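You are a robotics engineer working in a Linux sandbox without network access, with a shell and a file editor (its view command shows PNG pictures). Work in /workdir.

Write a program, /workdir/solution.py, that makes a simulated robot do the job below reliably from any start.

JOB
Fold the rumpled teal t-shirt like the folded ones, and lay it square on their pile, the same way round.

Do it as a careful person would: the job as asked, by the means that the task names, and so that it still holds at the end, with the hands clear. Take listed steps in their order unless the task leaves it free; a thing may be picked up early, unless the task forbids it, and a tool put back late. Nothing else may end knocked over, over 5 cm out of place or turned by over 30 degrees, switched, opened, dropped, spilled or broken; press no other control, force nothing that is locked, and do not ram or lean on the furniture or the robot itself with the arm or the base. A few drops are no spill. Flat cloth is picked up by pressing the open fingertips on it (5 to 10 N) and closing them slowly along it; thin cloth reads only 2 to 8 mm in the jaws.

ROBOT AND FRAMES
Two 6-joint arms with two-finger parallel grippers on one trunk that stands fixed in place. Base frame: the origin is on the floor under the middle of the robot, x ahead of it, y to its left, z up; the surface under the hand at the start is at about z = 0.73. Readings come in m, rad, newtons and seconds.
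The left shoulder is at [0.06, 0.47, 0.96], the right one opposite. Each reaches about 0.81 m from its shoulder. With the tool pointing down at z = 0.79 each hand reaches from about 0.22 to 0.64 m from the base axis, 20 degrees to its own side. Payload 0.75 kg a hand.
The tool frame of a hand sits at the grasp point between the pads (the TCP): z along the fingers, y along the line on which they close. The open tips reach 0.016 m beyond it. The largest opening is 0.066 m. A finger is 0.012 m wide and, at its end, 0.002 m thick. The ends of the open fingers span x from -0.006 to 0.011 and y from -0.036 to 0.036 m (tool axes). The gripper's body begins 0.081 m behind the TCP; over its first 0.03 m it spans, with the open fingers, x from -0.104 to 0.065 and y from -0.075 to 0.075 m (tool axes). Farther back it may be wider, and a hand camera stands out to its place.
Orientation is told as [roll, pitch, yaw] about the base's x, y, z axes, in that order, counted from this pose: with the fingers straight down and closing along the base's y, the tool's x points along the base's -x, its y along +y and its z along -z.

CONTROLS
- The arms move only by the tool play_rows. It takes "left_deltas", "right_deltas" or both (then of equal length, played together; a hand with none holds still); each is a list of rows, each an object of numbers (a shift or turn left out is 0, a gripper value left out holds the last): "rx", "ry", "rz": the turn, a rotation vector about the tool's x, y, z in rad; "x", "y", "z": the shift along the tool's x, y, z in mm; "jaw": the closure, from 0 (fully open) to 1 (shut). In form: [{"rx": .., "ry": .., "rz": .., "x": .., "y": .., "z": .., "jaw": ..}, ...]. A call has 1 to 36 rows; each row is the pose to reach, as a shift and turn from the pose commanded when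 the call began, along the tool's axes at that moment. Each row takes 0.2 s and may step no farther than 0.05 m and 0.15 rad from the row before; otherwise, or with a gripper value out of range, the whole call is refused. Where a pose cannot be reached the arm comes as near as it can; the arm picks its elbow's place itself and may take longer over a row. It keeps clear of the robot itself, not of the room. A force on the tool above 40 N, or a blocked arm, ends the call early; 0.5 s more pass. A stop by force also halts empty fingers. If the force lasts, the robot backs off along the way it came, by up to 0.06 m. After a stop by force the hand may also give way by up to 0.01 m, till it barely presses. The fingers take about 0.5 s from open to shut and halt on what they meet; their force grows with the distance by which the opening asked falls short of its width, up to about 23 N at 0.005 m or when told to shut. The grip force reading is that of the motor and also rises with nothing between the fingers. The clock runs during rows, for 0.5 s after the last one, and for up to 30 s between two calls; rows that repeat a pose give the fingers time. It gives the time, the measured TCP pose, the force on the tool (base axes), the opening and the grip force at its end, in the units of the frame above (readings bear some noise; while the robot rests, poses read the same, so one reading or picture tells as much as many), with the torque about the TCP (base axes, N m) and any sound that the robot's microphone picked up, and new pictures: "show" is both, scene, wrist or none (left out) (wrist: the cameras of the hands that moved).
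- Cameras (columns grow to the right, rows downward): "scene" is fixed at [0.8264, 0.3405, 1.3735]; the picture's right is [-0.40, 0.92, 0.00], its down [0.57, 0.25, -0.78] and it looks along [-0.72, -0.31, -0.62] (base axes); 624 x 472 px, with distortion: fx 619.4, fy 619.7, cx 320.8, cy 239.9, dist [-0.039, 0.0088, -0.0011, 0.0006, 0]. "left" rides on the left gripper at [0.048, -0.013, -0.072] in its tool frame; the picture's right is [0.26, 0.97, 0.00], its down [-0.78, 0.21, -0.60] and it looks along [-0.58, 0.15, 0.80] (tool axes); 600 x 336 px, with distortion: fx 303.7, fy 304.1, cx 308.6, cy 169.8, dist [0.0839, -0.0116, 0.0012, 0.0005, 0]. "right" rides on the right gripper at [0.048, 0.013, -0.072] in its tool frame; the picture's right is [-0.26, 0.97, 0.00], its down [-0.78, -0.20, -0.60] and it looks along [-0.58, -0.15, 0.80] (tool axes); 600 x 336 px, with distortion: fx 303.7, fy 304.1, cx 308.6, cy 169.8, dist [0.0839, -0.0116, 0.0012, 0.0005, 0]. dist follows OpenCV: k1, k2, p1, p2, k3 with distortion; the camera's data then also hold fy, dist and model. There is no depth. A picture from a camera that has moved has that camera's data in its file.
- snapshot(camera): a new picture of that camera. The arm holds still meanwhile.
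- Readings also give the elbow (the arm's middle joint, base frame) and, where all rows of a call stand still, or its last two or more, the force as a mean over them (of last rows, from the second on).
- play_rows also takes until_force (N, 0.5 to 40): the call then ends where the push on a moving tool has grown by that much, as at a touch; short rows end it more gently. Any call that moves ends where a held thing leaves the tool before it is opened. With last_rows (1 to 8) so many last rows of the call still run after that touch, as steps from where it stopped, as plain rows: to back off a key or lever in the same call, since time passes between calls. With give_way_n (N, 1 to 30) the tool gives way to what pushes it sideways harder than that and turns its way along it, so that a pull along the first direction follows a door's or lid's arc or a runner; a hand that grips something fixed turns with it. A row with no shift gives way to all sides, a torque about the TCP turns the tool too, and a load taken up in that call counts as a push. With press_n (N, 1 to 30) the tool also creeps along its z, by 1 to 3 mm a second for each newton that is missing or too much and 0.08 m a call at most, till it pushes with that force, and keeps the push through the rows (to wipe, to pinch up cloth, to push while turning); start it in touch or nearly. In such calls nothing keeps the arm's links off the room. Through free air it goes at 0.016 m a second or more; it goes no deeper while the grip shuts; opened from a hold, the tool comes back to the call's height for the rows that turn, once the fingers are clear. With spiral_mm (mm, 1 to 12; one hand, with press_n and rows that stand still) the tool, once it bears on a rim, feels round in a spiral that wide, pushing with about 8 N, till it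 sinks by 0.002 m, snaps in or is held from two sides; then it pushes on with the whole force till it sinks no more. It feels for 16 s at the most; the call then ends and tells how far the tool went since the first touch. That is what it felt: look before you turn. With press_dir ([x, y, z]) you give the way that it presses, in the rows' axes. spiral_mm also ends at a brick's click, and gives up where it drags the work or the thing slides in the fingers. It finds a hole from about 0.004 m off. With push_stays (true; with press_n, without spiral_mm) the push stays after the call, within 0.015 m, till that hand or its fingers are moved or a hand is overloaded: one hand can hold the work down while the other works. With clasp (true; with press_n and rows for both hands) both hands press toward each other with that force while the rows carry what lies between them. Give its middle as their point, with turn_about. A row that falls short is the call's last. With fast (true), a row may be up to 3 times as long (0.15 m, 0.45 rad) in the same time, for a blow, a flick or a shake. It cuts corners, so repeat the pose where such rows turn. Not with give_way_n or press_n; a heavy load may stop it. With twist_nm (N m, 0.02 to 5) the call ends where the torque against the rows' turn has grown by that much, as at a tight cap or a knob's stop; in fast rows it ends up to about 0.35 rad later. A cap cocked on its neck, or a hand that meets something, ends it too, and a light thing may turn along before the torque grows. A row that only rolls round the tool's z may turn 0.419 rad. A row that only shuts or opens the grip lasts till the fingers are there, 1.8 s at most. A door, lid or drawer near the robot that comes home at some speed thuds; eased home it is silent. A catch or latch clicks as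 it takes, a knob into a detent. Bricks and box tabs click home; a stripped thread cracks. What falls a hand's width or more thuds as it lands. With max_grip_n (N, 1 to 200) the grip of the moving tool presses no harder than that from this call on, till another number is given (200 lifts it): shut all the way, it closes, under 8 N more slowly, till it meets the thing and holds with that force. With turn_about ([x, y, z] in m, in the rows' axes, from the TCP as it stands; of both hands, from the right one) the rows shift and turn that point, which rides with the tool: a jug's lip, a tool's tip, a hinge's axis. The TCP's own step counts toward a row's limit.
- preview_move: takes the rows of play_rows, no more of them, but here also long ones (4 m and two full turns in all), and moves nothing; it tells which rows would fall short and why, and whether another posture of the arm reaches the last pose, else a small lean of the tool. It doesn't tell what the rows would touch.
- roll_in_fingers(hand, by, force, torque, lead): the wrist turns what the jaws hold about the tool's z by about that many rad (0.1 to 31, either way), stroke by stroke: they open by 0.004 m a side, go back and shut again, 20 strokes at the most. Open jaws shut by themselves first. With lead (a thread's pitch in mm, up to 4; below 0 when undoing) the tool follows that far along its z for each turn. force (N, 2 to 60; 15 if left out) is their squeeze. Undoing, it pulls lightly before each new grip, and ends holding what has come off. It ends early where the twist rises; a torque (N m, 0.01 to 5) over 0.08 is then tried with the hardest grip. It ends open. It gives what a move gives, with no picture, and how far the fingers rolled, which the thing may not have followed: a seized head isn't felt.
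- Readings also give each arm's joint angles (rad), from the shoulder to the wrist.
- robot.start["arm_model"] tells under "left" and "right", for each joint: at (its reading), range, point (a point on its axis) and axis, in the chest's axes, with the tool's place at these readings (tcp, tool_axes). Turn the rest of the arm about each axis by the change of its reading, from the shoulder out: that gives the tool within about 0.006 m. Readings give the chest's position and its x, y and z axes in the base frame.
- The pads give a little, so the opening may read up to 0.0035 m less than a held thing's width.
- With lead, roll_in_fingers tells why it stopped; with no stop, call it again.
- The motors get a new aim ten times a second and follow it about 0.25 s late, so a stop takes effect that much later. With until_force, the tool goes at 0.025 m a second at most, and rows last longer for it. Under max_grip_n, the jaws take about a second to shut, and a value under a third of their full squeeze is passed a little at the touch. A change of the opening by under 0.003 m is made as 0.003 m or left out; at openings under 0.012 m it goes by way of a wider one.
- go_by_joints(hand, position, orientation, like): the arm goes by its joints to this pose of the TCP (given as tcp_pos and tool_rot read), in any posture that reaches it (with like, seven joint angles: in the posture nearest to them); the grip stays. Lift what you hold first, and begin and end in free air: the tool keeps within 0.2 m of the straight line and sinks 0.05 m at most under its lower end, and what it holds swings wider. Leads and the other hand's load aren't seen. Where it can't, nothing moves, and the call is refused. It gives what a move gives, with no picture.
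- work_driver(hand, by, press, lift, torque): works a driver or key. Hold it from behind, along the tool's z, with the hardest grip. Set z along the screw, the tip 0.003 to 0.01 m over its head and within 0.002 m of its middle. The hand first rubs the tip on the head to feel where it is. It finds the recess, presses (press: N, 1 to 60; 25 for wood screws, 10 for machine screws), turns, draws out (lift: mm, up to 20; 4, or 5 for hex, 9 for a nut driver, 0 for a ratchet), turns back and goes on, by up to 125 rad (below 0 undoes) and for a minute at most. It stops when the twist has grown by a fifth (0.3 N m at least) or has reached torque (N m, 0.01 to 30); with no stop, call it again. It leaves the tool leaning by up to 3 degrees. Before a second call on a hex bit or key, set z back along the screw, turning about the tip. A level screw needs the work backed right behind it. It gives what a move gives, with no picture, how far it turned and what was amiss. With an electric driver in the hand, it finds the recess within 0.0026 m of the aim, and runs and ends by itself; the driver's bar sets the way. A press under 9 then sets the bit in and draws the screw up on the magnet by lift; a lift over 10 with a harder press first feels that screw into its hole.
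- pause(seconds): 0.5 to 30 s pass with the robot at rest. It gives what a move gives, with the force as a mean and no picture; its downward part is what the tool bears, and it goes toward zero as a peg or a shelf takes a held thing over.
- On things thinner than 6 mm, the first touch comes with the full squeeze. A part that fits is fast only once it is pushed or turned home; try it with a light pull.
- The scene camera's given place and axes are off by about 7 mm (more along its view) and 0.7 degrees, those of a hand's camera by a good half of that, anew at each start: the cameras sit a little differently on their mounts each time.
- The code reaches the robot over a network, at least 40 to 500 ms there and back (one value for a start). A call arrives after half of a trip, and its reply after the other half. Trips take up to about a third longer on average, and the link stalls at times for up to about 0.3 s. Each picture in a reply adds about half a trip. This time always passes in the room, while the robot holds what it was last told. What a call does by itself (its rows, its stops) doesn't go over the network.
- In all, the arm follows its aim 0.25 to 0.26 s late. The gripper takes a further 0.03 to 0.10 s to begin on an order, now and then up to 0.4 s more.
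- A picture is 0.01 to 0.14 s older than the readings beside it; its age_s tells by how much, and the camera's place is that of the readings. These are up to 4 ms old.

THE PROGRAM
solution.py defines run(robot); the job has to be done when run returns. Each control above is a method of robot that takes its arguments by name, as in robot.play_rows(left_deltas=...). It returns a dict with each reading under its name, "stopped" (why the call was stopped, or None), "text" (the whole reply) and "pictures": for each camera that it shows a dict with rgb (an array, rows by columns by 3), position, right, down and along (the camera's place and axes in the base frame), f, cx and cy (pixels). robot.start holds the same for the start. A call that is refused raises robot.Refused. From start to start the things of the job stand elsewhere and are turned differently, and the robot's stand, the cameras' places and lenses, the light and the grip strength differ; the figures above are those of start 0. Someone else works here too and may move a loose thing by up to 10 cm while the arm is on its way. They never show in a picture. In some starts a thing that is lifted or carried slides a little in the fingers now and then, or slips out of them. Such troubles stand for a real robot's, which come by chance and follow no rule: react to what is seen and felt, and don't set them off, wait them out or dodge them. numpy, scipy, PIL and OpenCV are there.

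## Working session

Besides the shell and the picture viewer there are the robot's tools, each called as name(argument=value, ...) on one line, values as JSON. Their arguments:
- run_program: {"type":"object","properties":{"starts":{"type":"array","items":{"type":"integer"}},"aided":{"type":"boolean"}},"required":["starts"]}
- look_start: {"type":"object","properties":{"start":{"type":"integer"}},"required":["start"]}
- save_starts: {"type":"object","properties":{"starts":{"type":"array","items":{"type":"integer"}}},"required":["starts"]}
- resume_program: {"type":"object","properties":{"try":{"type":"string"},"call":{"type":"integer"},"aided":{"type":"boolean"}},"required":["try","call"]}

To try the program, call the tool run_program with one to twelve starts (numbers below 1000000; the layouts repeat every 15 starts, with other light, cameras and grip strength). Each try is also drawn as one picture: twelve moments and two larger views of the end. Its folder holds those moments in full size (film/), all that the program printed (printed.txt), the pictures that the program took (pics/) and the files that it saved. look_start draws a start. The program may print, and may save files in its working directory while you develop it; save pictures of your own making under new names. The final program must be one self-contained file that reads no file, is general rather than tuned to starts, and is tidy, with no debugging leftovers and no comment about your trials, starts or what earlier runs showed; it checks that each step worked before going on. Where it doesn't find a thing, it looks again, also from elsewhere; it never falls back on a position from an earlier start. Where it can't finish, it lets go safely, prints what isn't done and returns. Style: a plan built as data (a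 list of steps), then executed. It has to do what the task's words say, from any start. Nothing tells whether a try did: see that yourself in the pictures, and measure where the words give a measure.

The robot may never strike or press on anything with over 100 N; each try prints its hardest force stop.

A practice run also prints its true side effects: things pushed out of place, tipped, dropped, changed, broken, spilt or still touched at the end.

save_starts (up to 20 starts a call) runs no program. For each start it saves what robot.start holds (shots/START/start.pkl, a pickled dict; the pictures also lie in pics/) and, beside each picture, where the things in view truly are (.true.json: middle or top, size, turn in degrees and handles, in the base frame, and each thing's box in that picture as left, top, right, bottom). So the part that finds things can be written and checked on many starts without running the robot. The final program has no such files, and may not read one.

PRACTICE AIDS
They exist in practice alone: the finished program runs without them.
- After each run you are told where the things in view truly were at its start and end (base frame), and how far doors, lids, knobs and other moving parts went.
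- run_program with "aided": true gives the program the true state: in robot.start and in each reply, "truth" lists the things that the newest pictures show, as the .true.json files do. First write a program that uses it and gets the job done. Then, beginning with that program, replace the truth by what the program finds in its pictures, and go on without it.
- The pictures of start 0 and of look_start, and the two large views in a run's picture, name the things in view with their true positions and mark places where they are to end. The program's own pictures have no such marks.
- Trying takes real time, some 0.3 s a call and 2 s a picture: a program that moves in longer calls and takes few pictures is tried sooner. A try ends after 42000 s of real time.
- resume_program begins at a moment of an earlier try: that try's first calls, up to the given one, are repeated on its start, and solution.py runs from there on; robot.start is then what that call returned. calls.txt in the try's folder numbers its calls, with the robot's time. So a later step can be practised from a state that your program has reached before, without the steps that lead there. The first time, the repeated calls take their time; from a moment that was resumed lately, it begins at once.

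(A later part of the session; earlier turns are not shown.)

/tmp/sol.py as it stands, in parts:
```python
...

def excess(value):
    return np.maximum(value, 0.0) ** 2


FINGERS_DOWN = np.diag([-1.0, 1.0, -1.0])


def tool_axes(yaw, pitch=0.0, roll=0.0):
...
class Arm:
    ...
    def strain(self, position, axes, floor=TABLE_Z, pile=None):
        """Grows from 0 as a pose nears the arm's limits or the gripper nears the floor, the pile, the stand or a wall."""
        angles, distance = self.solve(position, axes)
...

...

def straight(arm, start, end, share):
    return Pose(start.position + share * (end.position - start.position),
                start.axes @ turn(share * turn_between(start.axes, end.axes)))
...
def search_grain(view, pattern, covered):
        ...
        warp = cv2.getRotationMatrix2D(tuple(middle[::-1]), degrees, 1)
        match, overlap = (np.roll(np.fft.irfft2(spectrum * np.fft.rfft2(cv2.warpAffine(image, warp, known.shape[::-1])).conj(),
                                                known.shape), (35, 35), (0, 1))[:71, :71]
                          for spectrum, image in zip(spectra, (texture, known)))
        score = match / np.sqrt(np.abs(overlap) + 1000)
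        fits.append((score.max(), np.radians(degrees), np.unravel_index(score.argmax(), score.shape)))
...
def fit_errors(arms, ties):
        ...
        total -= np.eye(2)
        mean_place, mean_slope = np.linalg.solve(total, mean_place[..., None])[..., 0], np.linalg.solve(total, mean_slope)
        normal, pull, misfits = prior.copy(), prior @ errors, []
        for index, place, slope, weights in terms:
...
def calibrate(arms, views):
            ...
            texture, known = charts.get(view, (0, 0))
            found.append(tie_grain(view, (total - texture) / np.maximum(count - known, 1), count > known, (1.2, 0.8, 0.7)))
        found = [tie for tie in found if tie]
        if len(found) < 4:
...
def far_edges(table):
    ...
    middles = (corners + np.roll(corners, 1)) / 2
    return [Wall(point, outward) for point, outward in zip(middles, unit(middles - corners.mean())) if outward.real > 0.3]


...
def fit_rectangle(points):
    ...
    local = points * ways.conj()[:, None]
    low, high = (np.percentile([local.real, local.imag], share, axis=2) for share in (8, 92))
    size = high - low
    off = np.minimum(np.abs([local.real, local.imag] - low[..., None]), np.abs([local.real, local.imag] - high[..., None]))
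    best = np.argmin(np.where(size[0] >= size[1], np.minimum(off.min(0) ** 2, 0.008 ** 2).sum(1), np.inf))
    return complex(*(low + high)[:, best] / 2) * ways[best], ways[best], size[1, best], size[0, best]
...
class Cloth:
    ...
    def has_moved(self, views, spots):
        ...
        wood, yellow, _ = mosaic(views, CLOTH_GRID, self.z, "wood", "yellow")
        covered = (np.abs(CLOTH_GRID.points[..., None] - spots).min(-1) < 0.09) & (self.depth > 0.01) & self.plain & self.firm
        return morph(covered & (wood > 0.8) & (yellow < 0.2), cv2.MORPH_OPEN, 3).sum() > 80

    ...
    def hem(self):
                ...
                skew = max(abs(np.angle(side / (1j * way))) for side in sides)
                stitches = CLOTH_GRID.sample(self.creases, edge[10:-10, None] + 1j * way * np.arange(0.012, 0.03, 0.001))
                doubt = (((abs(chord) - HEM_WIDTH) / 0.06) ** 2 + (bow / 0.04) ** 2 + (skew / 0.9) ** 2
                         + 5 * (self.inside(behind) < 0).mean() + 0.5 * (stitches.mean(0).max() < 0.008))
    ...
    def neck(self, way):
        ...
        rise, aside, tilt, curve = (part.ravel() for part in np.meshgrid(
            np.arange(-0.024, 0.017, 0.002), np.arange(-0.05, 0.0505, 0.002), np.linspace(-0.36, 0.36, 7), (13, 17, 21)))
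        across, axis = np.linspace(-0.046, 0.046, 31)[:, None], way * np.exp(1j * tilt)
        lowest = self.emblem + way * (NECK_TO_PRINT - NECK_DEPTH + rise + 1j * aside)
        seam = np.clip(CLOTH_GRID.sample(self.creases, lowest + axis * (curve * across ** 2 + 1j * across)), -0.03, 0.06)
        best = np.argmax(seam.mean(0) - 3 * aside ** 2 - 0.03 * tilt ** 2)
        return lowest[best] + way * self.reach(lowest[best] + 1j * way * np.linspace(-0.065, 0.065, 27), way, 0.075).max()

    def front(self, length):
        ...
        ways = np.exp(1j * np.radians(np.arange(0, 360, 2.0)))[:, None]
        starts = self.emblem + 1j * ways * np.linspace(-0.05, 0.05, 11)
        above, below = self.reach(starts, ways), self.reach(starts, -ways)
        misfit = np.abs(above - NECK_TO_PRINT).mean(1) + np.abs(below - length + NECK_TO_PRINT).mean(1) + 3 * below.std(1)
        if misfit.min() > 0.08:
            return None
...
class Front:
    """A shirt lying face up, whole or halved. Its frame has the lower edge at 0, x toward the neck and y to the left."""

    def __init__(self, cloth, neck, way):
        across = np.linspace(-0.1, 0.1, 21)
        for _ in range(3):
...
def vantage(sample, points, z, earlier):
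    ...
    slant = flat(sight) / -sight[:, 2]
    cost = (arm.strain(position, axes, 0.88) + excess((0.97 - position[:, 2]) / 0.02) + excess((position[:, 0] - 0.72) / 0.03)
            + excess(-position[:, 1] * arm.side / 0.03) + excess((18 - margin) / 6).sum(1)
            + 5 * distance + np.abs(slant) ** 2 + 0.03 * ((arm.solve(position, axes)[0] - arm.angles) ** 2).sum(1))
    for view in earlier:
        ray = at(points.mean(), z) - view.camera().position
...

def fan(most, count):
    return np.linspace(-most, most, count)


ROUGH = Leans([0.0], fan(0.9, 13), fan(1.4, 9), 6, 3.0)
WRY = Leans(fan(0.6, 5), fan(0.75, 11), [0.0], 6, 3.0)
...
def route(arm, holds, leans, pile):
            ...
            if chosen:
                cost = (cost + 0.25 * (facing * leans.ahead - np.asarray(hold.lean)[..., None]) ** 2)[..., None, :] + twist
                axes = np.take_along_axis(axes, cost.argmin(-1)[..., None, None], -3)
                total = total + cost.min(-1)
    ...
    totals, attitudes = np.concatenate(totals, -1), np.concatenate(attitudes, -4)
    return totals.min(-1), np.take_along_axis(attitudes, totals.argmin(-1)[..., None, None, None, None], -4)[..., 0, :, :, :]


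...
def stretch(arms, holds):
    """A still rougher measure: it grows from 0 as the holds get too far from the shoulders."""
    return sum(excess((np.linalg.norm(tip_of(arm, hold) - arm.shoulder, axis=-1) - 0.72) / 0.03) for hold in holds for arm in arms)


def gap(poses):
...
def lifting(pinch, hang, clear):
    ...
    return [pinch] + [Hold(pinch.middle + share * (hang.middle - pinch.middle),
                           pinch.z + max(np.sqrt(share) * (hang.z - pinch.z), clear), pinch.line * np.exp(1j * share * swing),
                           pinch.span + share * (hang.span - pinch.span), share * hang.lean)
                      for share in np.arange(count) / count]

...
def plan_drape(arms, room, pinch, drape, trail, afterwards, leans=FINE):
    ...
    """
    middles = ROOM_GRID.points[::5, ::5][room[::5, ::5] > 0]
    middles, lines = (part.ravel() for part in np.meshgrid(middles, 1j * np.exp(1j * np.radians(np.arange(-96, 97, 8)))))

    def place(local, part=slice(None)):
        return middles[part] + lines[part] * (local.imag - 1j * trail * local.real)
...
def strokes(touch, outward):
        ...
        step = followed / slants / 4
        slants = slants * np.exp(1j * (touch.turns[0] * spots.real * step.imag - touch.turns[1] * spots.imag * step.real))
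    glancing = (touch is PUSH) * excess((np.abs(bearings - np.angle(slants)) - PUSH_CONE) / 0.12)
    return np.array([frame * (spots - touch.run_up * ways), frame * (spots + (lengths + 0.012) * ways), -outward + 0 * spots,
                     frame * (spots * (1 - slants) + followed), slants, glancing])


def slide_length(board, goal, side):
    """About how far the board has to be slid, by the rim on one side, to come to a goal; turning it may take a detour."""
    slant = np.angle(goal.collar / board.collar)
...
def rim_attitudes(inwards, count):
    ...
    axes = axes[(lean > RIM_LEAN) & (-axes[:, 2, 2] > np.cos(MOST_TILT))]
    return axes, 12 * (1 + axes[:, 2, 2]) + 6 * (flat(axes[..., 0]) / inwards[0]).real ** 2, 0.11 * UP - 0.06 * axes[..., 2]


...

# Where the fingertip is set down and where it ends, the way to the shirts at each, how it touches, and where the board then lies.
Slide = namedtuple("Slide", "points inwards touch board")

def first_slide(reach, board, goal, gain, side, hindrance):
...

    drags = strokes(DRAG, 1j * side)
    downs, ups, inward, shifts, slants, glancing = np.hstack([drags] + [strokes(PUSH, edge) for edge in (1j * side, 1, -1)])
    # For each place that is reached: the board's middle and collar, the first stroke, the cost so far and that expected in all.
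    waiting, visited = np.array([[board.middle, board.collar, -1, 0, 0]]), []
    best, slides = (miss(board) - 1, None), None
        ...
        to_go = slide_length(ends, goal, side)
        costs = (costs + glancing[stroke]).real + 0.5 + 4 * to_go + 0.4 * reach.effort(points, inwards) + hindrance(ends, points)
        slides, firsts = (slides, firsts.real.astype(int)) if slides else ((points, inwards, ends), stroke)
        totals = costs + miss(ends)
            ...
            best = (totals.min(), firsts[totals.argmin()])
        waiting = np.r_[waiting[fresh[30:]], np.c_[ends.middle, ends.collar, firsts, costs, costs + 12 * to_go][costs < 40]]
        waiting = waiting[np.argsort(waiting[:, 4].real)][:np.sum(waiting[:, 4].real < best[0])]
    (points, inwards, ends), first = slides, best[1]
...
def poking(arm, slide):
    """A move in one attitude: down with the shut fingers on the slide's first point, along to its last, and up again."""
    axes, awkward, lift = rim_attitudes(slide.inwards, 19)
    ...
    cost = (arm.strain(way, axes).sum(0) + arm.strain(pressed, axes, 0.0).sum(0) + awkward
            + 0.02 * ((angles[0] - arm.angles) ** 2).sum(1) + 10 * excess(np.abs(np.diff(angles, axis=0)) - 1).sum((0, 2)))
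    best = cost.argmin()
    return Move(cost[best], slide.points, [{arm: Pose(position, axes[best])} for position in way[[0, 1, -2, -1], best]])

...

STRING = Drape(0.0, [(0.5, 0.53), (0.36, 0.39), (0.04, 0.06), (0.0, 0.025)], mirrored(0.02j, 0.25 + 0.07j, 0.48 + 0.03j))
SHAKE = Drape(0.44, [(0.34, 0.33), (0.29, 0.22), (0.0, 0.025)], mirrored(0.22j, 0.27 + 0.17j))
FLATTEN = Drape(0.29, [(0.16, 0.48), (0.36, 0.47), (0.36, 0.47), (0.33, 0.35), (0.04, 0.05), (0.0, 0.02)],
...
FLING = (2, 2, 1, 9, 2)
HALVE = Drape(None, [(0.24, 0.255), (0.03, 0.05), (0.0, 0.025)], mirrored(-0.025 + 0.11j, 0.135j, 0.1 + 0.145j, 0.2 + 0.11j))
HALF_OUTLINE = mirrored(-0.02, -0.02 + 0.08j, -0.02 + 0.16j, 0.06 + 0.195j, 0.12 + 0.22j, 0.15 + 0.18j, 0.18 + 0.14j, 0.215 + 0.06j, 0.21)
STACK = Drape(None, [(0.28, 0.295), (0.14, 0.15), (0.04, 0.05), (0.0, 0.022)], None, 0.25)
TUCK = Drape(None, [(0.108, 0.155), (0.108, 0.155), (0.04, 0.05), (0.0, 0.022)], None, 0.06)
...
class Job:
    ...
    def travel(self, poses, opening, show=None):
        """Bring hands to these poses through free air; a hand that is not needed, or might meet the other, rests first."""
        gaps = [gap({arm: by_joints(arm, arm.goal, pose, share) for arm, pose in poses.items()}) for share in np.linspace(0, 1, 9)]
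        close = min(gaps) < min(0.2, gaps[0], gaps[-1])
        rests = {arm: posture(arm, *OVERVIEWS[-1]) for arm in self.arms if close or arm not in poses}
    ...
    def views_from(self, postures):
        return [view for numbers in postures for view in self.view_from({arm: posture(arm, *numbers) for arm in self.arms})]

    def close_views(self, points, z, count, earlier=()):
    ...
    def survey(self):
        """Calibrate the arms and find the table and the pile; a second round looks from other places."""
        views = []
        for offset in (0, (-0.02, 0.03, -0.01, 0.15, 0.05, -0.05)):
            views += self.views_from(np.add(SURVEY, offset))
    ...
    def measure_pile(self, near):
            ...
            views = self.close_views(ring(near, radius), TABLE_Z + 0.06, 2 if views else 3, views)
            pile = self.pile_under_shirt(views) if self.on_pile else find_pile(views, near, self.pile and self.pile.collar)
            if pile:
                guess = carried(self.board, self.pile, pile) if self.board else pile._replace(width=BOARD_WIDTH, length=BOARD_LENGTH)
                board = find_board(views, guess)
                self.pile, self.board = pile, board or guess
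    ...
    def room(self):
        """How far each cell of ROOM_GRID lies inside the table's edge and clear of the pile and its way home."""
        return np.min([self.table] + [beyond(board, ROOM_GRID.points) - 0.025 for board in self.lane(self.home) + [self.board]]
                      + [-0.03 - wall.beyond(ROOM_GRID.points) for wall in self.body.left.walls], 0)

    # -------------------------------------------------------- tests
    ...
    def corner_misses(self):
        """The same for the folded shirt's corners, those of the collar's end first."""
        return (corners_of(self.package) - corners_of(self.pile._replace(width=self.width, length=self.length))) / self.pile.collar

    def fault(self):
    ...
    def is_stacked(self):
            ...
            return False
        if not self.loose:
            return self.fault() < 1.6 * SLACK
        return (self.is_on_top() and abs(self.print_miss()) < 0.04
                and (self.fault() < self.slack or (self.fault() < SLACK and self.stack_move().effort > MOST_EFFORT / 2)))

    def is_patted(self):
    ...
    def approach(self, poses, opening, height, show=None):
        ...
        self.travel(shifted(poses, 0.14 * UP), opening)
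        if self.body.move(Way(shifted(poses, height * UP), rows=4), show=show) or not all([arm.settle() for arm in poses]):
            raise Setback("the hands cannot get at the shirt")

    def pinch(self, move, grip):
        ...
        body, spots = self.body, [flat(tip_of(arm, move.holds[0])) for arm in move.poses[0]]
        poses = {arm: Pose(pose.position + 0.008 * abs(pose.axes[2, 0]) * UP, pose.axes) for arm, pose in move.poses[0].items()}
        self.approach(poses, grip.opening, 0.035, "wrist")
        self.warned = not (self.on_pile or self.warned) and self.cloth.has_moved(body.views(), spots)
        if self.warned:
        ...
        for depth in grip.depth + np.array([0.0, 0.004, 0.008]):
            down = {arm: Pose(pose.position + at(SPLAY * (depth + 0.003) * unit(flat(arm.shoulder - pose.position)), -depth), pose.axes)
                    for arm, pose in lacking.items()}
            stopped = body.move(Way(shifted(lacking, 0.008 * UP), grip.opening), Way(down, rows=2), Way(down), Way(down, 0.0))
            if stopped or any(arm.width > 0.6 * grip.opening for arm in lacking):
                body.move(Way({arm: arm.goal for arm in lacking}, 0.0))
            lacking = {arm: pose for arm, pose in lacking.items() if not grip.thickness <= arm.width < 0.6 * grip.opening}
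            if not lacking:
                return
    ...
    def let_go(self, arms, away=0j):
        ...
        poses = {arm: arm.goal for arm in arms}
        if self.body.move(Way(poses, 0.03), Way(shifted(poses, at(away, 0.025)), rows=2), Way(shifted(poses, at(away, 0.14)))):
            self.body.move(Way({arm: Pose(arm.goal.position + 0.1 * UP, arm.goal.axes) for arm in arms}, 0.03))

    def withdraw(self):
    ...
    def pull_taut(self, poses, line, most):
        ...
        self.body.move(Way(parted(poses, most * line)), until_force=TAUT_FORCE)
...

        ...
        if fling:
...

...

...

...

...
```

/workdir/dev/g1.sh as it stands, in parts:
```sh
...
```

```bash
cd /workdir; cp -r src src_s13; cat > /tmp/e.py <<'EOF'
exec(open('/workdir/dev/sub.py').read())
sub('p1_arm.py',[('"""Grows from 0 as a pose nears the arm\'s limits or the gripper nears the floor, the pile, the stand or a wall."""',
 '"""Grows from 0 as the arm nears its limits, or the gripper the floor, the pile, the stand or a wall."""'),
('''def straight(arm, start, end, share):
''','''def straight(_arm, start, end, share):
''')])
sub('p2_view.py',[('''        match, overlap = (np.roll(np.fft.irfft2(spectrum * np.fft.rfft2(cv2.warpAffine(image, warp, known.shape[::-1])).conj(),
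                                                known.shape), (35, 35), (0, 1))[:71, :71]
                          for spectrum, image in zip(spectra, (texture, known)))
''','''        turned = [np.fft.rfft2(cv2.warpAffine(image, warp, known.shape[::-1])) for image in (texture, known)]
        match, overlap = (np.roll(np.fft.irfft2(spectrum * own.conj(), known.shape), (35, 35), (0, 1))[:71, :71]
                          for spectrum, own in zip(spectra, turned))
'''),
('''        mean_place, mean_slope = np.linalg.solve(total, mean_place[..., None])[..., 0], np.linalg.solve(total, mean_slope)
''','''        mean_place = np.linalg.solve(total, mean_place[..., None])[..., 0]
        mean_slope = np.linalg.solve(total, mean_slope)
'''),
('''            found.append(tie_grain(view, (total - texture) / np.maximum(count - known, 1), count > known, (1.2, 0.8, 0.7)))
''','''            pattern = (total - texture) / np.maximum(count - known, 1)
            found.append(tie_grain(view, pattern, count > known, (1.2, 0.8, 0.7)))
''')])
sub('p3_find.py',[('''    return [Wall(point, outward) for point, outward in zip(middles, unit(middles - corners.mean())) if outward.real > 0.3]
''','''    edges = map(Wall, middles, unit(middles - corners.mean()))
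    return [edge for edge in edges if edge.outward.real > 0.3]
'''),
('''    low, high = (np.percentile([local.real, local.imag], share, axis=2) for share in (8, 92))
    size = high - low
    off = np.minimum(np.abs([local.real, local.imag] - low[..., None]), np.abs([local.real, local.imag] - high[..., None]))
''','''    local = np.array([local.real, local.imag])
    low, high = (np.percentile(local, share, axis=2) for share in (8, 92))
    size, off = high - low, np.minimum(np.abs(local - low[..., None]), np.abs(local - high[..., None]))
'''),
('''        covered = (np.abs(CLOTH_GRID.points[..., None] - spots).min(-1) < 0.09) & (self.depth > 0.01) & self.plain & self.firm
''','''        near = np.abs(CLOTH_GRID.points[..., None] - spots).min(-1) < 0.09
        covered = near & (self.depth > 0.01) & self.plain & self.firm
'''),
('''                stitches = CLOTH_GRID.sample(self.creases, edge[10:-10, None] + 1j * way * np.arange(0.012, 0.03, 0.001))
''','''                border = edge[10:-10, None] + 1j * way * np.arange(0.012, 0.03, 0.001)
                stitches = CLOTH_GRID.sample(self.creases, border)
'''),
('''            np.arange(-0.024, 0.017, 0.002), np.arange(-0.05, 0.0505, 0.002), np.linspace(-0.36, 0.36, 7), (13, 17, 21)))
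''','''            np.arange(-0.024, 0.017, 0.002), fan(0.05, 51), fan(0.36, 7), (13, 17, 21)))
'''),
('across, axis = np.linspace(-0.046, 0.046, 31)[:, None]','across, axis = fan(0.046, 31)[:, None]'),
('''        seam = np.clip(CLOTH_GRID.sample(self.creases, lowest + axis * (curve * across ** 2 + 1j * across)), -0.03, 0.06)
''','''        seam = CLOTH_GRID.sample(self.creases, lowest + axis * (curve * across ** 2 + 1j * across)).clip(-0.03, 0.06)
'''),
('np.linspace(-0.065, 0.065, 27)','fan(0.065, 27)'),
('np.linspace(-0.05, 0.05, 11)','fan(0.05, 11)'),
('np.linspace(-0.1, 0.1, 21)','fan(0.1, 21)'),
('''        misfit = np.abs(above - NECK_TO_PRINT).mean(1) + np.abs(below - length + NECK_TO_PRINT).mean(1) + 3 * below.std(1)
''','''        misfit = (np.abs(above - NECK_TO_PRINT) + np.abs(below - length + NECK_TO_PRINT)).mean(1) + 3 * below.std(1)
'''),
('"""A shirt lying face up, whole or halved. Its frame has the lower edge at 0, x toward the neck and y to the left."""',
 '"""A shirt lying face up, whole or halved; in its frame x runs from the lower edge to the neck, y to the left."""')])
sub('p1_arm.py',[('''def excess(value):
    return np.maximum(value, 0.0) ** 2
''','''def excess(value):
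    return np.maximum(value, 0.0) ** 2


def fan(most, count):
    return np.linspace(-most, most, count)
''')])
sub('p4_plan.py',[('''def fan(most, count):
    return np.linspace(-most, most, count)


''',''),
('''    cost = (arm.strain(position, axes, 0.88) + excess((0.97 - position[:, 2]) / 0.02) + excess((position[:, 0] - 0.72) / 0.03)
            + excess(-position[:, 1] * arm.side / 0.03) + excess((18 - margin) / 6).sum(1)
            + 5 * distance + np.abs(slant) ** 2 + 0.03 * ((arm.solve(position, axes)[0] - arm.angles) ** 2).sum(1))
''','''    x, y, height = position.T
    cost = (arm.strain(position, axes, 0.88) + excess((0.97 - height) / 0.02) + excess((x - 0.72) / 0.03)
            + excess(-y * arm.side / 0.03) + excess((18 - margin) / 6).sum(1)
            + 5 * distance + np.abs(slant) ** 2 + 0.03 * ((arm.solve(position, axes)[0] - arm.angles) ** 2).sum(1))
'''),
('''                cost = (cost + 0.25 * (facing * leans.ahead - np.asarray(hold.lean)[..., None]) ** 2)[..., None, :] + twist
''','''                cost = cost + 0.25 * (facing * leans.ahead - np.asarray(hold.lean)[..., None]) ** 2
                cost = cost[..., None, :] + twist
'''),
('''    return totals.min(-1), np.take_along_axis(attitudes, totals.argmin(-1)[..., None, None, None, None], -4)[..., 0, :, :, :]
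''','''    best = totals.argmin(-1)[..., None, None, None, None]
    return totals.min(-1), np.take_along_axis(attitudes, best, -4)[..., 0, :, :, :]
'''),
('''    return sum(excess((np.linalg.norm(tip_of(arm, hold) - arm.shoulder, axis=-1) - 0.72) / 0.03) for hold in holds for arm in arms)
''','''    return sum(excess((np.linalg.norm(tip_of(arm, hold) - arm.shoulder, axis=-1) - 0.72) / 0.03)
               for hold in holds for arm in arms)
'''),
('''                           pinch.z + max(np.sqrt(share) * (hang.z - pinch.z), clear), pinch.line * np.exp(1j * share * swing),
''','''                           pinch.z + max(np.sqrt(share) * (hang.z - pinch.z), clear),
                           pinch.line * np.exp(1j * share * swing),
'''),
('''    middles = ROOM_GRID.points[::5, ::5][room[::5, ::5] > 0]
    middles, lines = (part.ravel() for part in np.meshgrid(middles, 1j * np.exp(1j * np.radians(np.arange(-96, 97, 8)))))
''','''    middles, lines = (part.ravel() for part in np.meshgrid(
        ROOM_GRID.points[::5, ::5][room[::5, ::5] > 0], 1j * np.exp(1j * np.radians(np.arange(-96, 97, 8)))))
'''),
('''        slants = slants * np.exp(1j * (touch.turns[0] * spots.real * step.imag - touch.turns[1] * spots.imag * step.real))
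''','''        angle = touch.turns[0] * spots.real * step.imag - touch.turns[1] * spots.imag * step.real
        slants = slants * np.exp(1j * angle)
'''),
('''    return np.array([frame * (spots - touch.run_up * ways), frame * (spots + (lengths + 0.012) * ways), -outward + 0 * spots,
                     frame * (spots * (1 - slants) + followed), slants, glancing])
''','''    return np.array([frame * (spots - touch.run_up * ways), frame * (spots + (lengths + 0.012) * ways),
                     -outward + 0 * spots, frame * (spots * (1 - slants) + followed), slants, glancing])
'''),
('"""About how far the board has to be slid, by the rim on one side, to come to a goal; turning it may take a detour."""',
 '"""About how far the board has to be slid, by the rim on one side, to come to a goal; a turn may take a detour."""'),
('''    return axes, 12 * (1 + axes[:, 2, 2]) + 6 * (flat(axes[..., 0]) / inwards[0]).real ** 2, 0.11 * UP - 0.06 * axes[..., 2]
''','''    awkward = 12 * (1 + axes[:, 2, 2]) + 6 * (flat(axes[..., 0]) / inwards[0]).real ** 2
    return axes, awkward, 0.11 * UP - 0.06 * axes[..., 2]
'''),
('# Where the fingertip is set down and where it ends, the way to the shirts at each, how it touches, and where the board then lies.',
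 '# Where the fingertip is set down and where it ends, the way to the shirts at each, how it touches,\n# and where the board then lies.'),
('''    drags = strokes(DRAG, 1j * side)
    downs, ups, inward, shifts, slants, glancing = np.hstack([drags] + [strokes(PUSH, edge) for edge in (1j * side, 1, -1)])
    # For each place that is reached: the board's middle and collar, the first stroke, the cost so far and that expected in all.
''','''    drags, pushes = strokes(DRAG, 1j * side), [strokes(PUSH, edge) for edge in (1j * side, 1, -1)]
    downs, ups, inward, shifts, slants, glancing = np.hstack([drags] + pushes)
    # For each place reached: the board's middle and collar, the first stroke, the cost so far and that expected in all.
'''),
('''        costs = (costs + glancing[stroke]).real + 0.5 + 4 * to_go + 0.4 * reach.effort(points, inwards) + hindrance(ends, points)
''','''        costs = ((costs + glancing[stroke]).real + 0.5 + 4 * to_go
                 + 0.4 * reach.effort(points, inwards) + hindrance(ends, points))
'''),
('''        waiting = np.r_[waiting[fresh[30:]], np.c_[ends.middle, ends.collar, firsts, costs, costs + 12 * to_go][costs < 40]]
''','''        reached = np.c_[ends.middle, ends.collar, firsts, costs, costs + 12 * to_go]
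        waiting = np.r_[waiting[fresh[30:]], reached[costs < 40]]
'''),
('"""A move in one attitude: down with the shut fingers on the slide\'s first point, along to its last, and up again."""',
 '"""A move in one attitude: down with the shut fingers on the slide\'s first point, along to its last, and up."""'),
('''            + 0.02 * ((angles[0] - arm.angles) ** 2).sum(1) + 10 * excess(np.abs(np.diff(angles, axis=0)) - 1).sum((0, 2)))
''','''            + 0.02 * ((angles[0] - arm.angles) ** 2).sum(1)
            + 10 * excess(np.abs(np.diff(angles, axis=0)) - 1).sum((0, 2)))
''')])
sub('p5_job.py',[
('''(0.0, 0.025)], mirrored(0.02j, 0.25 + 0.07j, 0.48 + 0.03j))''','''(0.0, 0.025)],
               mirrored(0.02j, 0.25 + 0.07j, 0.48 + 0.03j))'''),
('''(0.0, 0.025)], mirrored(-0.025 + 0.11j, 0.135j,''','''(0.0, 0.025)],
              mirrored(-0.025 + 0.11j, 0.135j,'''),
('''0.06 + 0.195j, 0.12 + 0.22j, 0.15''','''0.06 + 0.195j, 0.12 + 0.22j,
                        0.15'''),
('"""Bring hands to these poses through free air; a hand that is not needed, or might meet the other, rests first."""',
 '"""Bring hands to these poses through free air; one that is idle, or might meet the other, rests first."""'),
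(''' for arm, pose in poses.items()}) for share in np.linspace(0, 1, 9)]''',''' for arm, pose in poses.items()})
                for share in np.linspace(0, 1, 9)]'''),
('''        return [view for numbers in postures for view in self.view_from(''','''        return [view for numbers in postures
                for view in self.view_from('''),
('''            pile = self.pile_under_shirt(views) if self.on_pile else find_pile(views, near, self.pile and self.pile.collar)
''','''            pile = self.pile_under_shirt(views) if self.on_pile else find_pile(views, near, collar)
'''),
('''        views = []
        for radius in (0.14, 0.19, 0.24):''','''        views, collar = [], self.pile and self.pile.collar
        for radius in (0.14, 0.19, 0.24):'''),
('''                guess = carried(self.board, self.pile, pile) if self.board else pile._replace(width=BOARD_WIDTH, length=BOARD_LENGTH)
''','''                guess = (carried(self.board, self.pile, pile) if self.board
                         else pile._replace(width=BOARD_WIDTH, length=BOARD_LENGTH))
'''),
('''        return np.min([self.table] + [beyond(board, ROOM_GRID.points) - 0.025 for board in self.lane(self.home) + [self.board]]
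                      + [-0.03 - wall.beyond(ROOM_GRID.points) for wall in self.body.left.walls], 0)
''','''        off_boards = [beyond(board, ROOM_GRID.points) - 0.025 for board in self.lane(self.home) + [self.board]]
        off_walls = [-0.03 - wall.beyond(ROOM_GRID.points) for wall in self.body.left.walls]
        return np.min([self.table] + off_boards + off_walls, 0)
'''),
('''        return (corners_of(self.package) - corners_of(self.pile._replace(width=self.width, length=self.length))) / self.pile.collar
''','''        wanted = self.pile._replace(width=self.width, length=self.length)
        return (corners_of(self.package) - corners_of(wanted)) / self.pile.collar
'''),
('''        if not self.loose:
            return self.fault() < 1.6 * SLACK
        return (self.is_on_top() and abs(self.print_miss()) < 0.04
                and (self.fault() < self.slack or (self.fault() < SLACK and self.stack_move().effort > MOST_EFFORT / 2)))
''','''        fault = self.fault()
        if not self.loose:
            return fault < 1.6 * SLACK
        return (self.is_on_top() and abs(self.print_miss()) < 0.04
                and (fault < self.slack or (fault < SLACK and self.stack_move().effort > MOST_EFFORT / 2)))
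'''),
('''        if self.body.move(Way(shifted(poses, height * UP), rows=4), show=show) or not all([arm.settle() for arm in poses]):
''','''        stopped = self.body.move(Way(shifted(poses, height * UP), rows=4), show=show)
        if stopped or not all([arm.settle() for arm in poses]):
'''),
('''        poses = {arm: Pose(pose.position + 0.008 * abs(pose.axes[2, 0]) * UP, pose.axes) for arm, pose in move.poses[0].items()}
''','''        poses = {arm: Pose(pose.position + 0.008 * abs(pose.axes[2, 0]) * UP, pose.axes)
                 for arm, pose in move.poses[0].items()}
'''),
('''            down = {arm: Pose(pose.position + at(SPLAY * (depth + 0.003) * unit(flat(arm.shoulder - pose.position)), -depth), pose.axes)
                    for arm, pose in lacking.items()}
            stopped = body.move(Way(shifted(lacking, 0.008 * UP), grip.opening), Way(down, rows=2), Way(down), Way(down, 0.0))
''','''            splay = SPLAY * (depth + 0.003)
            down = {arm: Pose(pose.position + at(splay * unit(flat(arm.shoulder - pose.position)), -depth), pose.axes)
                    for arm, pose in lacking.items()}
            stopped = body.move(Way(shifted(lacking, 0.008 * UP), grip.opening),
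                                Way(down, rows=2), Way(down), Way(down, 0.0))
'''),
('''            lacking = {arm: pose for arm, pose in lacking.items() if not grip.thickness <= arm.width < 0.6 * grip.opening}
''','''            lacking = {arm: lacking[arm] for arm in lacking if not grip.thickness <= arm.width < 0.6 * grip.opening}
'''),
('''        if self.body.move(Way(poses, 0.03), Way(shifted(poses, at(away, 0.025)), rows=2), Way(shifted(poses, at(away, 0.14)))):
''','''        if self.body.move(Way(poses, 0.03), Way(shifted(poses, at(away, 0.025)), rows=2),
                          Way(shifted(poses, at(away, 0.14)))):
'''),
('''        return np.mean([arm.side * (flat(arm.goal.position - pose.position) / line).real for arm, pose in poses.items()]) * line
''','''        return line * np.mean([arm.side * (flat(arm.goal.position - poses[arm].position) / line).real for arm in poses])
'''),
('''        if fling:
            stopped = self.body.move(*(Way(stop, rows=rows) for stop, rows in zip(poses[move.hang + 1:], fling)), fast=True)
        else:
            stopped = self.body.move(*map(Way, poses[move.hang + 1:]))
''','''        laying = poses[move.hang + 1:]
        if fling:
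            stopped = self.body.move(*(Way(stop, rows=rows) for stop, rows in zip(laying, fling)), fast=True)
        else:
            stopped = self.body.move(*map(Way, laying))
'''),
('''                drawback = min(costs[best], 20) + 12 * (spot not in tips) + 12 * sum(abs(spot - old) < 0.02 for old in self.fetched)
''','''                repeats = sum(abs(spot - old) < 0.02 for old in self.fetched)
                drawback = min(costs[best], 20) + 12 * (spot not in tips) + 12 * repeats
'''),
('''STRING, trail, afterwards, LOOSE) for trail in (1, -1))''','''STRING, trail, afterwards, LOOSE)
                            for trail in (1, -1))'''),
('''        face_up = emblem is not None and ((emblem - first) / way).imag > 0.18 and self.cloth.reach(emblem, 1j * way) > 0.08
        move = cheapest(plan_drape(self.arms, self.room(), pinch, FLATTEN, np.sign((pinch.line / way).real) * (-1 if face_up else 1),
                                   afterwards) for pinch in self.takes(first, last))
''','''        face_up = (emblem is not None and ((emblem - first) / way).imag > 0.18
                   and self.cloth.reach(emblem, 1j * way) > 0.08)
        trail = -1 if face_up else 1
        move = cheapest(plan_drape(self.arms, self.room(), pinch, FLATTEN, trail * np.sign((pinch.line / way).real),
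                                   afterwards) for pinch in self.takes(first, last))
'''),
('''        sides = (front.place(front.length - self.length + 1j * side * (front.half_width(side) - 0.014)) for side in (1, -1))
''','''        sides = (front.place(front.length - self.length + 1j * side * (front.half_width(side) - 0.014))
                 for side in (1, -1))
'''),
('''[::-3] + self.stack_holds(pile, side, hand, FOLD_SPAN)[::3]
                for side''','''[::-3]
                + self.stack_holds(pile, side, hand, FOLD_SPAN)[::3] for side'''),
('''                ends = self.cloth.fold_ends(pile.collar, side, END_INSET)
                middle, way, floor = self.cloth.emblem + pile.collar * (NECK_TO_PRINT - self.length / 2), pile.collar, pile.top
            else:
                ends = half.cloth.ends(half.way, side * self.fold_line, END_INSET)
                middle, way, floor = half.place(half.length / 2), half.way, TABLE_Z
''','''                way, floor = pile.collar, pile.top
                middle = self.cloth.emblem + way * (NECK_TO_PRINT - self.length / 2)
                ends = self.cloth.fold_ends(way, side, END_INSET)
            else:
                way, floor = half.way, TABLE_Z
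                middle = half.place(half.length / 2)
                ends = half.cloth.ends(way, side * self.fold_line, END_INSET)
'''),
('''                holds = self.stack_holds(pile, side, hand, pinch.span, ((pinch.middle - middle) / way).real + STACK_AHEAD)
''','''                ahead = ((pinch.middle - middle) / way).real + STACK_AHEAD
                holds = self.stack_holds(pile, side, hand, pinch.span, ahead)
'''),
('''        goals = home._replace(middle=cells + np.zeros((len(SLANTS), 1)), collar=home.collar * np.exp(1j * SLANTS)[:, None] + 0 * cells)
''','''        middles, collars = np.meshgrid(cells, home.collar * np.exp(1j * SLANTS))
        goals = home._replace(middle=middles, collar=collars)
'''),
('''        rows = np.arange(len(SLANTS))[:, None]
        goals = some(goals, (np.argsort(excess(far - 4) + np.abs(cells - home.middle))[:, :60] + rows * len(cells)).ravel())
''','''        rows, nearest = np.arange(len(SLANTS))[:, None], np.argsort(excess(far - 4) + np.abs(cells - home.middle))
        goals = some(goals, (nearest[:, :60] + rows * len(cells)).ravel())
'''),
('''** share) for share in (0, 0.2, 0.4, 0.7)]''','''** share)
                for share in (0, 0.2, 0.4, 0.7)]'''),
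('''            nearest = boards.middle.real - (np.abs(boards.collar.real) * BOARD_LENGTH + np.abs(boards.collar.imag) * BOARD_WIDTH) / 2
''','''            extent = np.abs(boards.collar.real) * BOARD_LENGTH + np.abs(boards.collar.imag) * BOARD_WIDTH
'''),
('(STAND_FRONT + 0.055 - nearest)','(STAND_FRONT + 0.055 + extent / 2 - boards.middle.real)'),
('''        for slide in islice(iter(partial(first_slide, self.rim_reach, self.board, goal, gain, self.rim_side, hindrance), None), 5):
''','''        search = partial(first_slide, self.rim_reach, self.board, goal, gain, self.rim_side, hindrance)
        for slide in islice(iter(search, None), 5):
'''),
('# A step is skipped when its result, or that of a later one, shows. It is given up for an earlier one after so many tries.',
 '# A step is skipped when its result, or that of a later one, shows. After so many tries it gives way to an earlier one.')])
EOF
python /tmp/e.py; for f in src/p*.py; do awk -v f=${f#src/p} 'length>120 {print substr(f,1,1)":"NR": "$0}' $f; done; cat src/p*.py > /tmp/sol.py; python -c "import ast;ast.parse(open('/tmp/sol.py').read())"; time bash dev/g1.sh 105 106 107 108 109 110 111 112
```

```text
rim 5s 105 eff 2.6  3.2+5 (6s)Traceback (most recent call last):
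  File "/workdir/dev/g1.py", line 34, in <module>
    t0=time.time(); job.shake_out(); m,a,l=frame(); t.line(m+a*np.array([0.22j,-0.22j,0.25-0.16j,0.25+0.16j]),(0,0,0),True)
                    ~~~~~~~~~~~~~^^
  File "<string>", line 1680, in shake_out
  File "<string>", line 1673, in shake
  File "<string>", line 1611, in perform
  File "/workdir/dev/g1.py", line 23, in perform
    def perform(move,*a,**k): M.append(move); print('  %.1f+%.0f'%(move.effort,move.drawback),'(%.0fs)'%(time.time()-t0),end=''); P(move._replace(effort=0),*a,**k)
                                                                                                                                  ~^^^^^^^^^^^^^^^^^^^^^^^^^^^^^^^^
  File "<string>", line 1545, in pinch
TypeError: <lambda>() takes 2 positional arguments but 3 were given
rim 6s 109 eff 1.0  1.4+7 (6s)Traceback (most recent call last):
  File "/workdir/dev/g1.py", line 34, in <module>
    t0=time.time(); job.shake_out(); m,a,l=frame(); t.line(m+a*np.array([0.22j,-0.22j,0.25-0.16j,0.25+0.16j]),(0,0,0),True)
                    ~~~~~~~~~~~~~^^
  File "<string>", line 1680, in shake_out
  File "<string>", line 1673, in shake
  File "<string>", line 1611, in perform
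  File "/workdir/dev/g1.py", line 23, in perform
    def perform(move,*a,**k): M.append(move); print('  %.1f+%.0f'%(move.effort,move.drawback),'(%.0fs)'%(time.time()-t0),end=''); P(move._replace(effort=0),*a,**k)
                                                                                                                                  ~^^^^^^^^^^^^^^^^^^^^^^^^^^^^^^^^
  File "<string>", line 1545, in pinch
TypeError: <lambda>() takes 2 positional arguments but 3 were givenTraceback (most recent call last):
  File "<string>", line 3, in <module>
    cv2.imwrite('/workdir/viz/a.png',np.vstack([cv2.imread('/workdir/viz/a.png'),cv2.imread('/workdir/viz/b.png')]))
                                     ~~~~~~~~~^^^^^^^^^^^^^^^^^^^^^^^^^^^^^^^^^^^^^^^^^^^^^^^^^^^^^^^^^^^^^^^^^^^^^
    return _nx.concatenate(arrs, 0, dtype=dtype, casting=casting)
           ~~~~~~~~~~~~~~~^^^^^^^^^^^^^^^^^^^^^^^^^^^^^^^^^^^^^^^
ValueError: all the input array dimensions except for the concatenation axis must match exactly, but along dimension 1, the array at index 0 has size 1272 and the array at index 1 has size 1520

real	0m14.844s
user	0m17.649s
sys	0m1.967s
```

```bash
cd /workdir; grep -n "has_moved" dev/*.py | cut -c1-200; sed -i 's/has_moved=lambda s,v:/has_moved=lambda s,*v:/; s/has_moved = lambda s, v:/has_moved = lambda s, *v:/' dev/g1.py dev/fake*.py dev/dry.py; grep -n has_moved dev/g1.py | cut -c1-250
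```

```text
dev/g1.py:9:_Cloth.has_moved=lambda s,v:False
dev/g2.py:14:g['Cloth'].has_moved=lambda s,v:False
dev/g3.py:9:g['Cloth'].has_moved=lambda s,v:False
dev/o6.py:1:# has_moved: the look before and the close pictures. RUN:lookcall
dev/o7.py:1:# has_moved margins over all pinches on the table
9:_Cloth.has_moved=lambda s,*v:False
```

```bash
cd /workdir; sed -i 's/has_moved=lambda s,v:/has_moved=lambda s,*v:/' dev/g2.py dev/g3.py; time bash dev/g1.sh 105 106 107 108 109 110 111 112; cat dev/g2.py | head -60
```

```text
rim 5s 105 eff 2.6  3.2+5 (6s)  3.0+4 (6s)  2.0+0 (8s)  2.5+10 (40s)
     <1790 0.54,-0.14 110> [Dr2 0.63,-0.21 50] <624 0.54,-0.14 110> [Pr1 0.73,-0.23 81] <805 0.54,-0.14 110> [Dr4 0.60,-0.19 107] <80 0.54,-0.14 110> [Dr1 0.54,-0.15 110] clear 0.034  2.7+1 (4s)  2.1+0 (1s)  38.5+2 (3s)   BAD row left 0 [ 0.584 -0.044  0.808] [-0.78  1.22  0.52  0.04  0.65 -0.06] 0.598

     [Pr1 0.63,-0.15 89] [Pr3 0.75,-0.22 81] [Dr1 0.65,-0.19 52] [Pr4 0.76,-0.23 51] home True 0.010  bad 15 t 375 mem 378
rim 5s 106 eff 0.4  0.7+0 (5s)  0.6+0 (6s)  1.1+0 (8s)  0.5+4 (34s)
     <529 0.44,-0.20 -47> [Dr1 0.38,-0.26 -18] <64 0.44,-0.20 -47> [Dl2 0.43,-0.20 -40] clear 0.030  3.8+0 (1s)  0.4+0 (1s)  6.4+1 (2s)
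     [Pl2 0.40,-0.26 -18] [Pr1 0.43,-0.36 -2] home True 0.006  bad 0 t 279 mem 402
rim 4s 107 eff 0.1  0.3+0 (4s)  0.4+0 (5s)  1.1+0 (7s)  0.8+7 (29s)
     <1804 0.40,-0.20 -57> [Dr1 0.44,-0.44 -25] <779 0.44,-0.20 -42> [Dr1 0.40,-0.30 -14] <169 0.44,-0.20 -42> [Dr1 0.39,-0.26 -14] <92 0.44,-0.18 -42> [Dr1 0.42,-0.25 -22] <55 0.44,-0.20 -42> [Pr1 0.47,-0.28 -37] <84 0.44,-0.20 -42> [Pr1 0.43,-0.21 -42] clear 0.033  1.2+0 (1s)  0.6+0 (0s)  5.2+0 (2s)
     [Pl4 0.41,-0.29 -20] [Pr1 0.38,-0.42 2] [Pr1 0.37,-0.50 1] home True 0.015  bad 0 t 367 mem 409
rim 4s 108 eff 0.1  0.4+0 (4s)  0.4+0 (5s)  1.1+0 (9s)  0.8+8 (41s)
     <1909 0.44,-0.20 -45> [Dr1 0.42,-0.38 -19] <402 0.44,-0.20 -45> [Dr1 0.40,-0.27 -24] <65 0.44,-0.20 -45> [Dl2 0.43,-0.20 -42] clear 0.025  1.0+0 (1s)  0.4+0 (1s)  6.1+0 (2s)
     [Pl4 0.40,-0.29 -15] [Pr1 0.39,-0.41 -20] [Pr1 0.41,-0.52 0] home True 0.005  bad 0 t 314 mem 416
rim 4s 109 eff 1.0  1.4+7 (5s)  0.8+7 (6s)  2.0+0 (11s)  2.4+22 (35s)
     <3535 0.40,-0.12 -14> [Dr1 0.64,-0.34 34] <2066 0.40,-0.12 -14> [Dr1 0.51,-0.27 17] <473 0.40,-0.12 -14> [Dr1 0.41,-0.16 -2] <4 0.40,-0.12 -14> [Dl1 0.39,-0.12 -10] clear 0.042  2.8+4 (3s)  3.3+0 (2s)  31.5+5 (5s)
     [Dl2 0.50,-0.03 -6] [Pl4 0.56,-0.14 14] [Pr2 0.66,-0.23 30] [Pr1 0.77,-0.32 44] [Pr2 0.80,-0.34 49] home True 0.012  bad 0 t 387 mem 380
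rim 7s 110 eff 0.2  0.5+0 (5s)  0.4+0 (6s)  1.1+0 (10s)  0.8+7 (39s)
     <1837 0.40,-0.20 -57> [Dr1 0.44,-0.43 -26] <683 0.44,-0.20 -42> [Dr1 0.40,-0.28 -21] <82 0.44,-0.20 -42> [Dr1 0.41,-0.27 -25] <60 0.44,-0.20 -42> [Dl3 0.43,-0.21 -40] clear 0.030  1.3+0 (1s)  0.6+0 (1s)  5.7+0 (2s)
     [Pl2 0.41,-0.27 -18] [Pr1 0.43,-0.38 2] [Pr1 0.39,-0.51 3] home True 0.001  bad 0 t 331 mem 403
rim 3s 111 eff 0.0  0.2+0 (4s)  0.3+0 (4s)  1.1+0 (7s)  1.0+7 (27s)
     <1787 0.44,-0.20 -46> [Dr1 0.42,-0.37 -14] <424 0.44,-0.20 -46> [Dr2 0.49,-0.33 -38] <247 0.44,-0.20 -46> [Pr1 0.43,-0.21 -48] clear 0.032  1.1+0 (1s)  0.5+0 (0s)  5.3+0 (2s)
     [Pl4 0.39,-0.30 -21] [Pr1 0.38,-0.44 -3] [Pr1 0.38,-0.51 -4] home True 0.002  bad 0 t 315 mem 409
rim 4s 112 eff 5.3  5.9+8 (6s)  0.8+7 (5s)  1.6+0 (9s)  3.9+22 (41s)
     <3435 0.42,-0.14 -12> [Dr1 0.63,-0.34 30] <1859 0.42,-0.14 -12> [Dr1 0.50,-0.26 13] <353 0.42,-0.14 -12> [Dr1 0.42,-0.18 -1] <20 0.42,-0.14 -12> [Dl1 0.42,-0.14 -10] <1 0.42,-0.14 -12> clear 0.042  2.1+10 (2s)  1.2+0 (1s)  18.2+7 (2s)
     [Pl5 0.46,-0.22 5] [Pr1 0.61,-0.25 6] [Pr1 0.66,-0.34 35] [Pr1 0.77,-0.38 49] home True 0.006  bad 0 t 372 mem 418
# dry run of solution.py's run() from the end of a logged call, with canned looks
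import sys,os,pickle,numpy as np
sys.path.insert(0,'/workdir/dev'); from dry import Fake
run,call=sys.argv[1],int(sys.argv[2])
os.makedirs('/tmp/x_start'+run.split('start')[1],exist_ok=True); os.chdir('/tmp/x_start'+run.split('start')[1])
g={}; exec(open('/workdir/solution.py').read(),g)
log=pickle.load(open(f'/workdir/runs/{run}/log.pkl','rb'))
f=Fake(g,log[call]); P=f.play_rows; n=[0]
def play(**k):
    o=P(**k)
    if k.get('show') and n[0]<3: o=dict(log[call-2+n[0]]); n[0]+=1
    return o
f.play_rows=play; f.snapshot=lambda camera:dict(pictures={})
g['Cloth'].has_moved=lambda s,*v:False
g['run'](f); print('bad',f.bad); os.system('cut -c1-150 trace.txt; rm trace.txt')
real	5m46.700s
user	8m7.050s
sys	0m21.300s
```

```bash
cd /workdir; cat src/p*.py > solution.py; rm -rf src_s13; cp -r src src_s13; python -c "import solution"; wc solution.py
```

```text
  1966  12922 103971 solution.py
```

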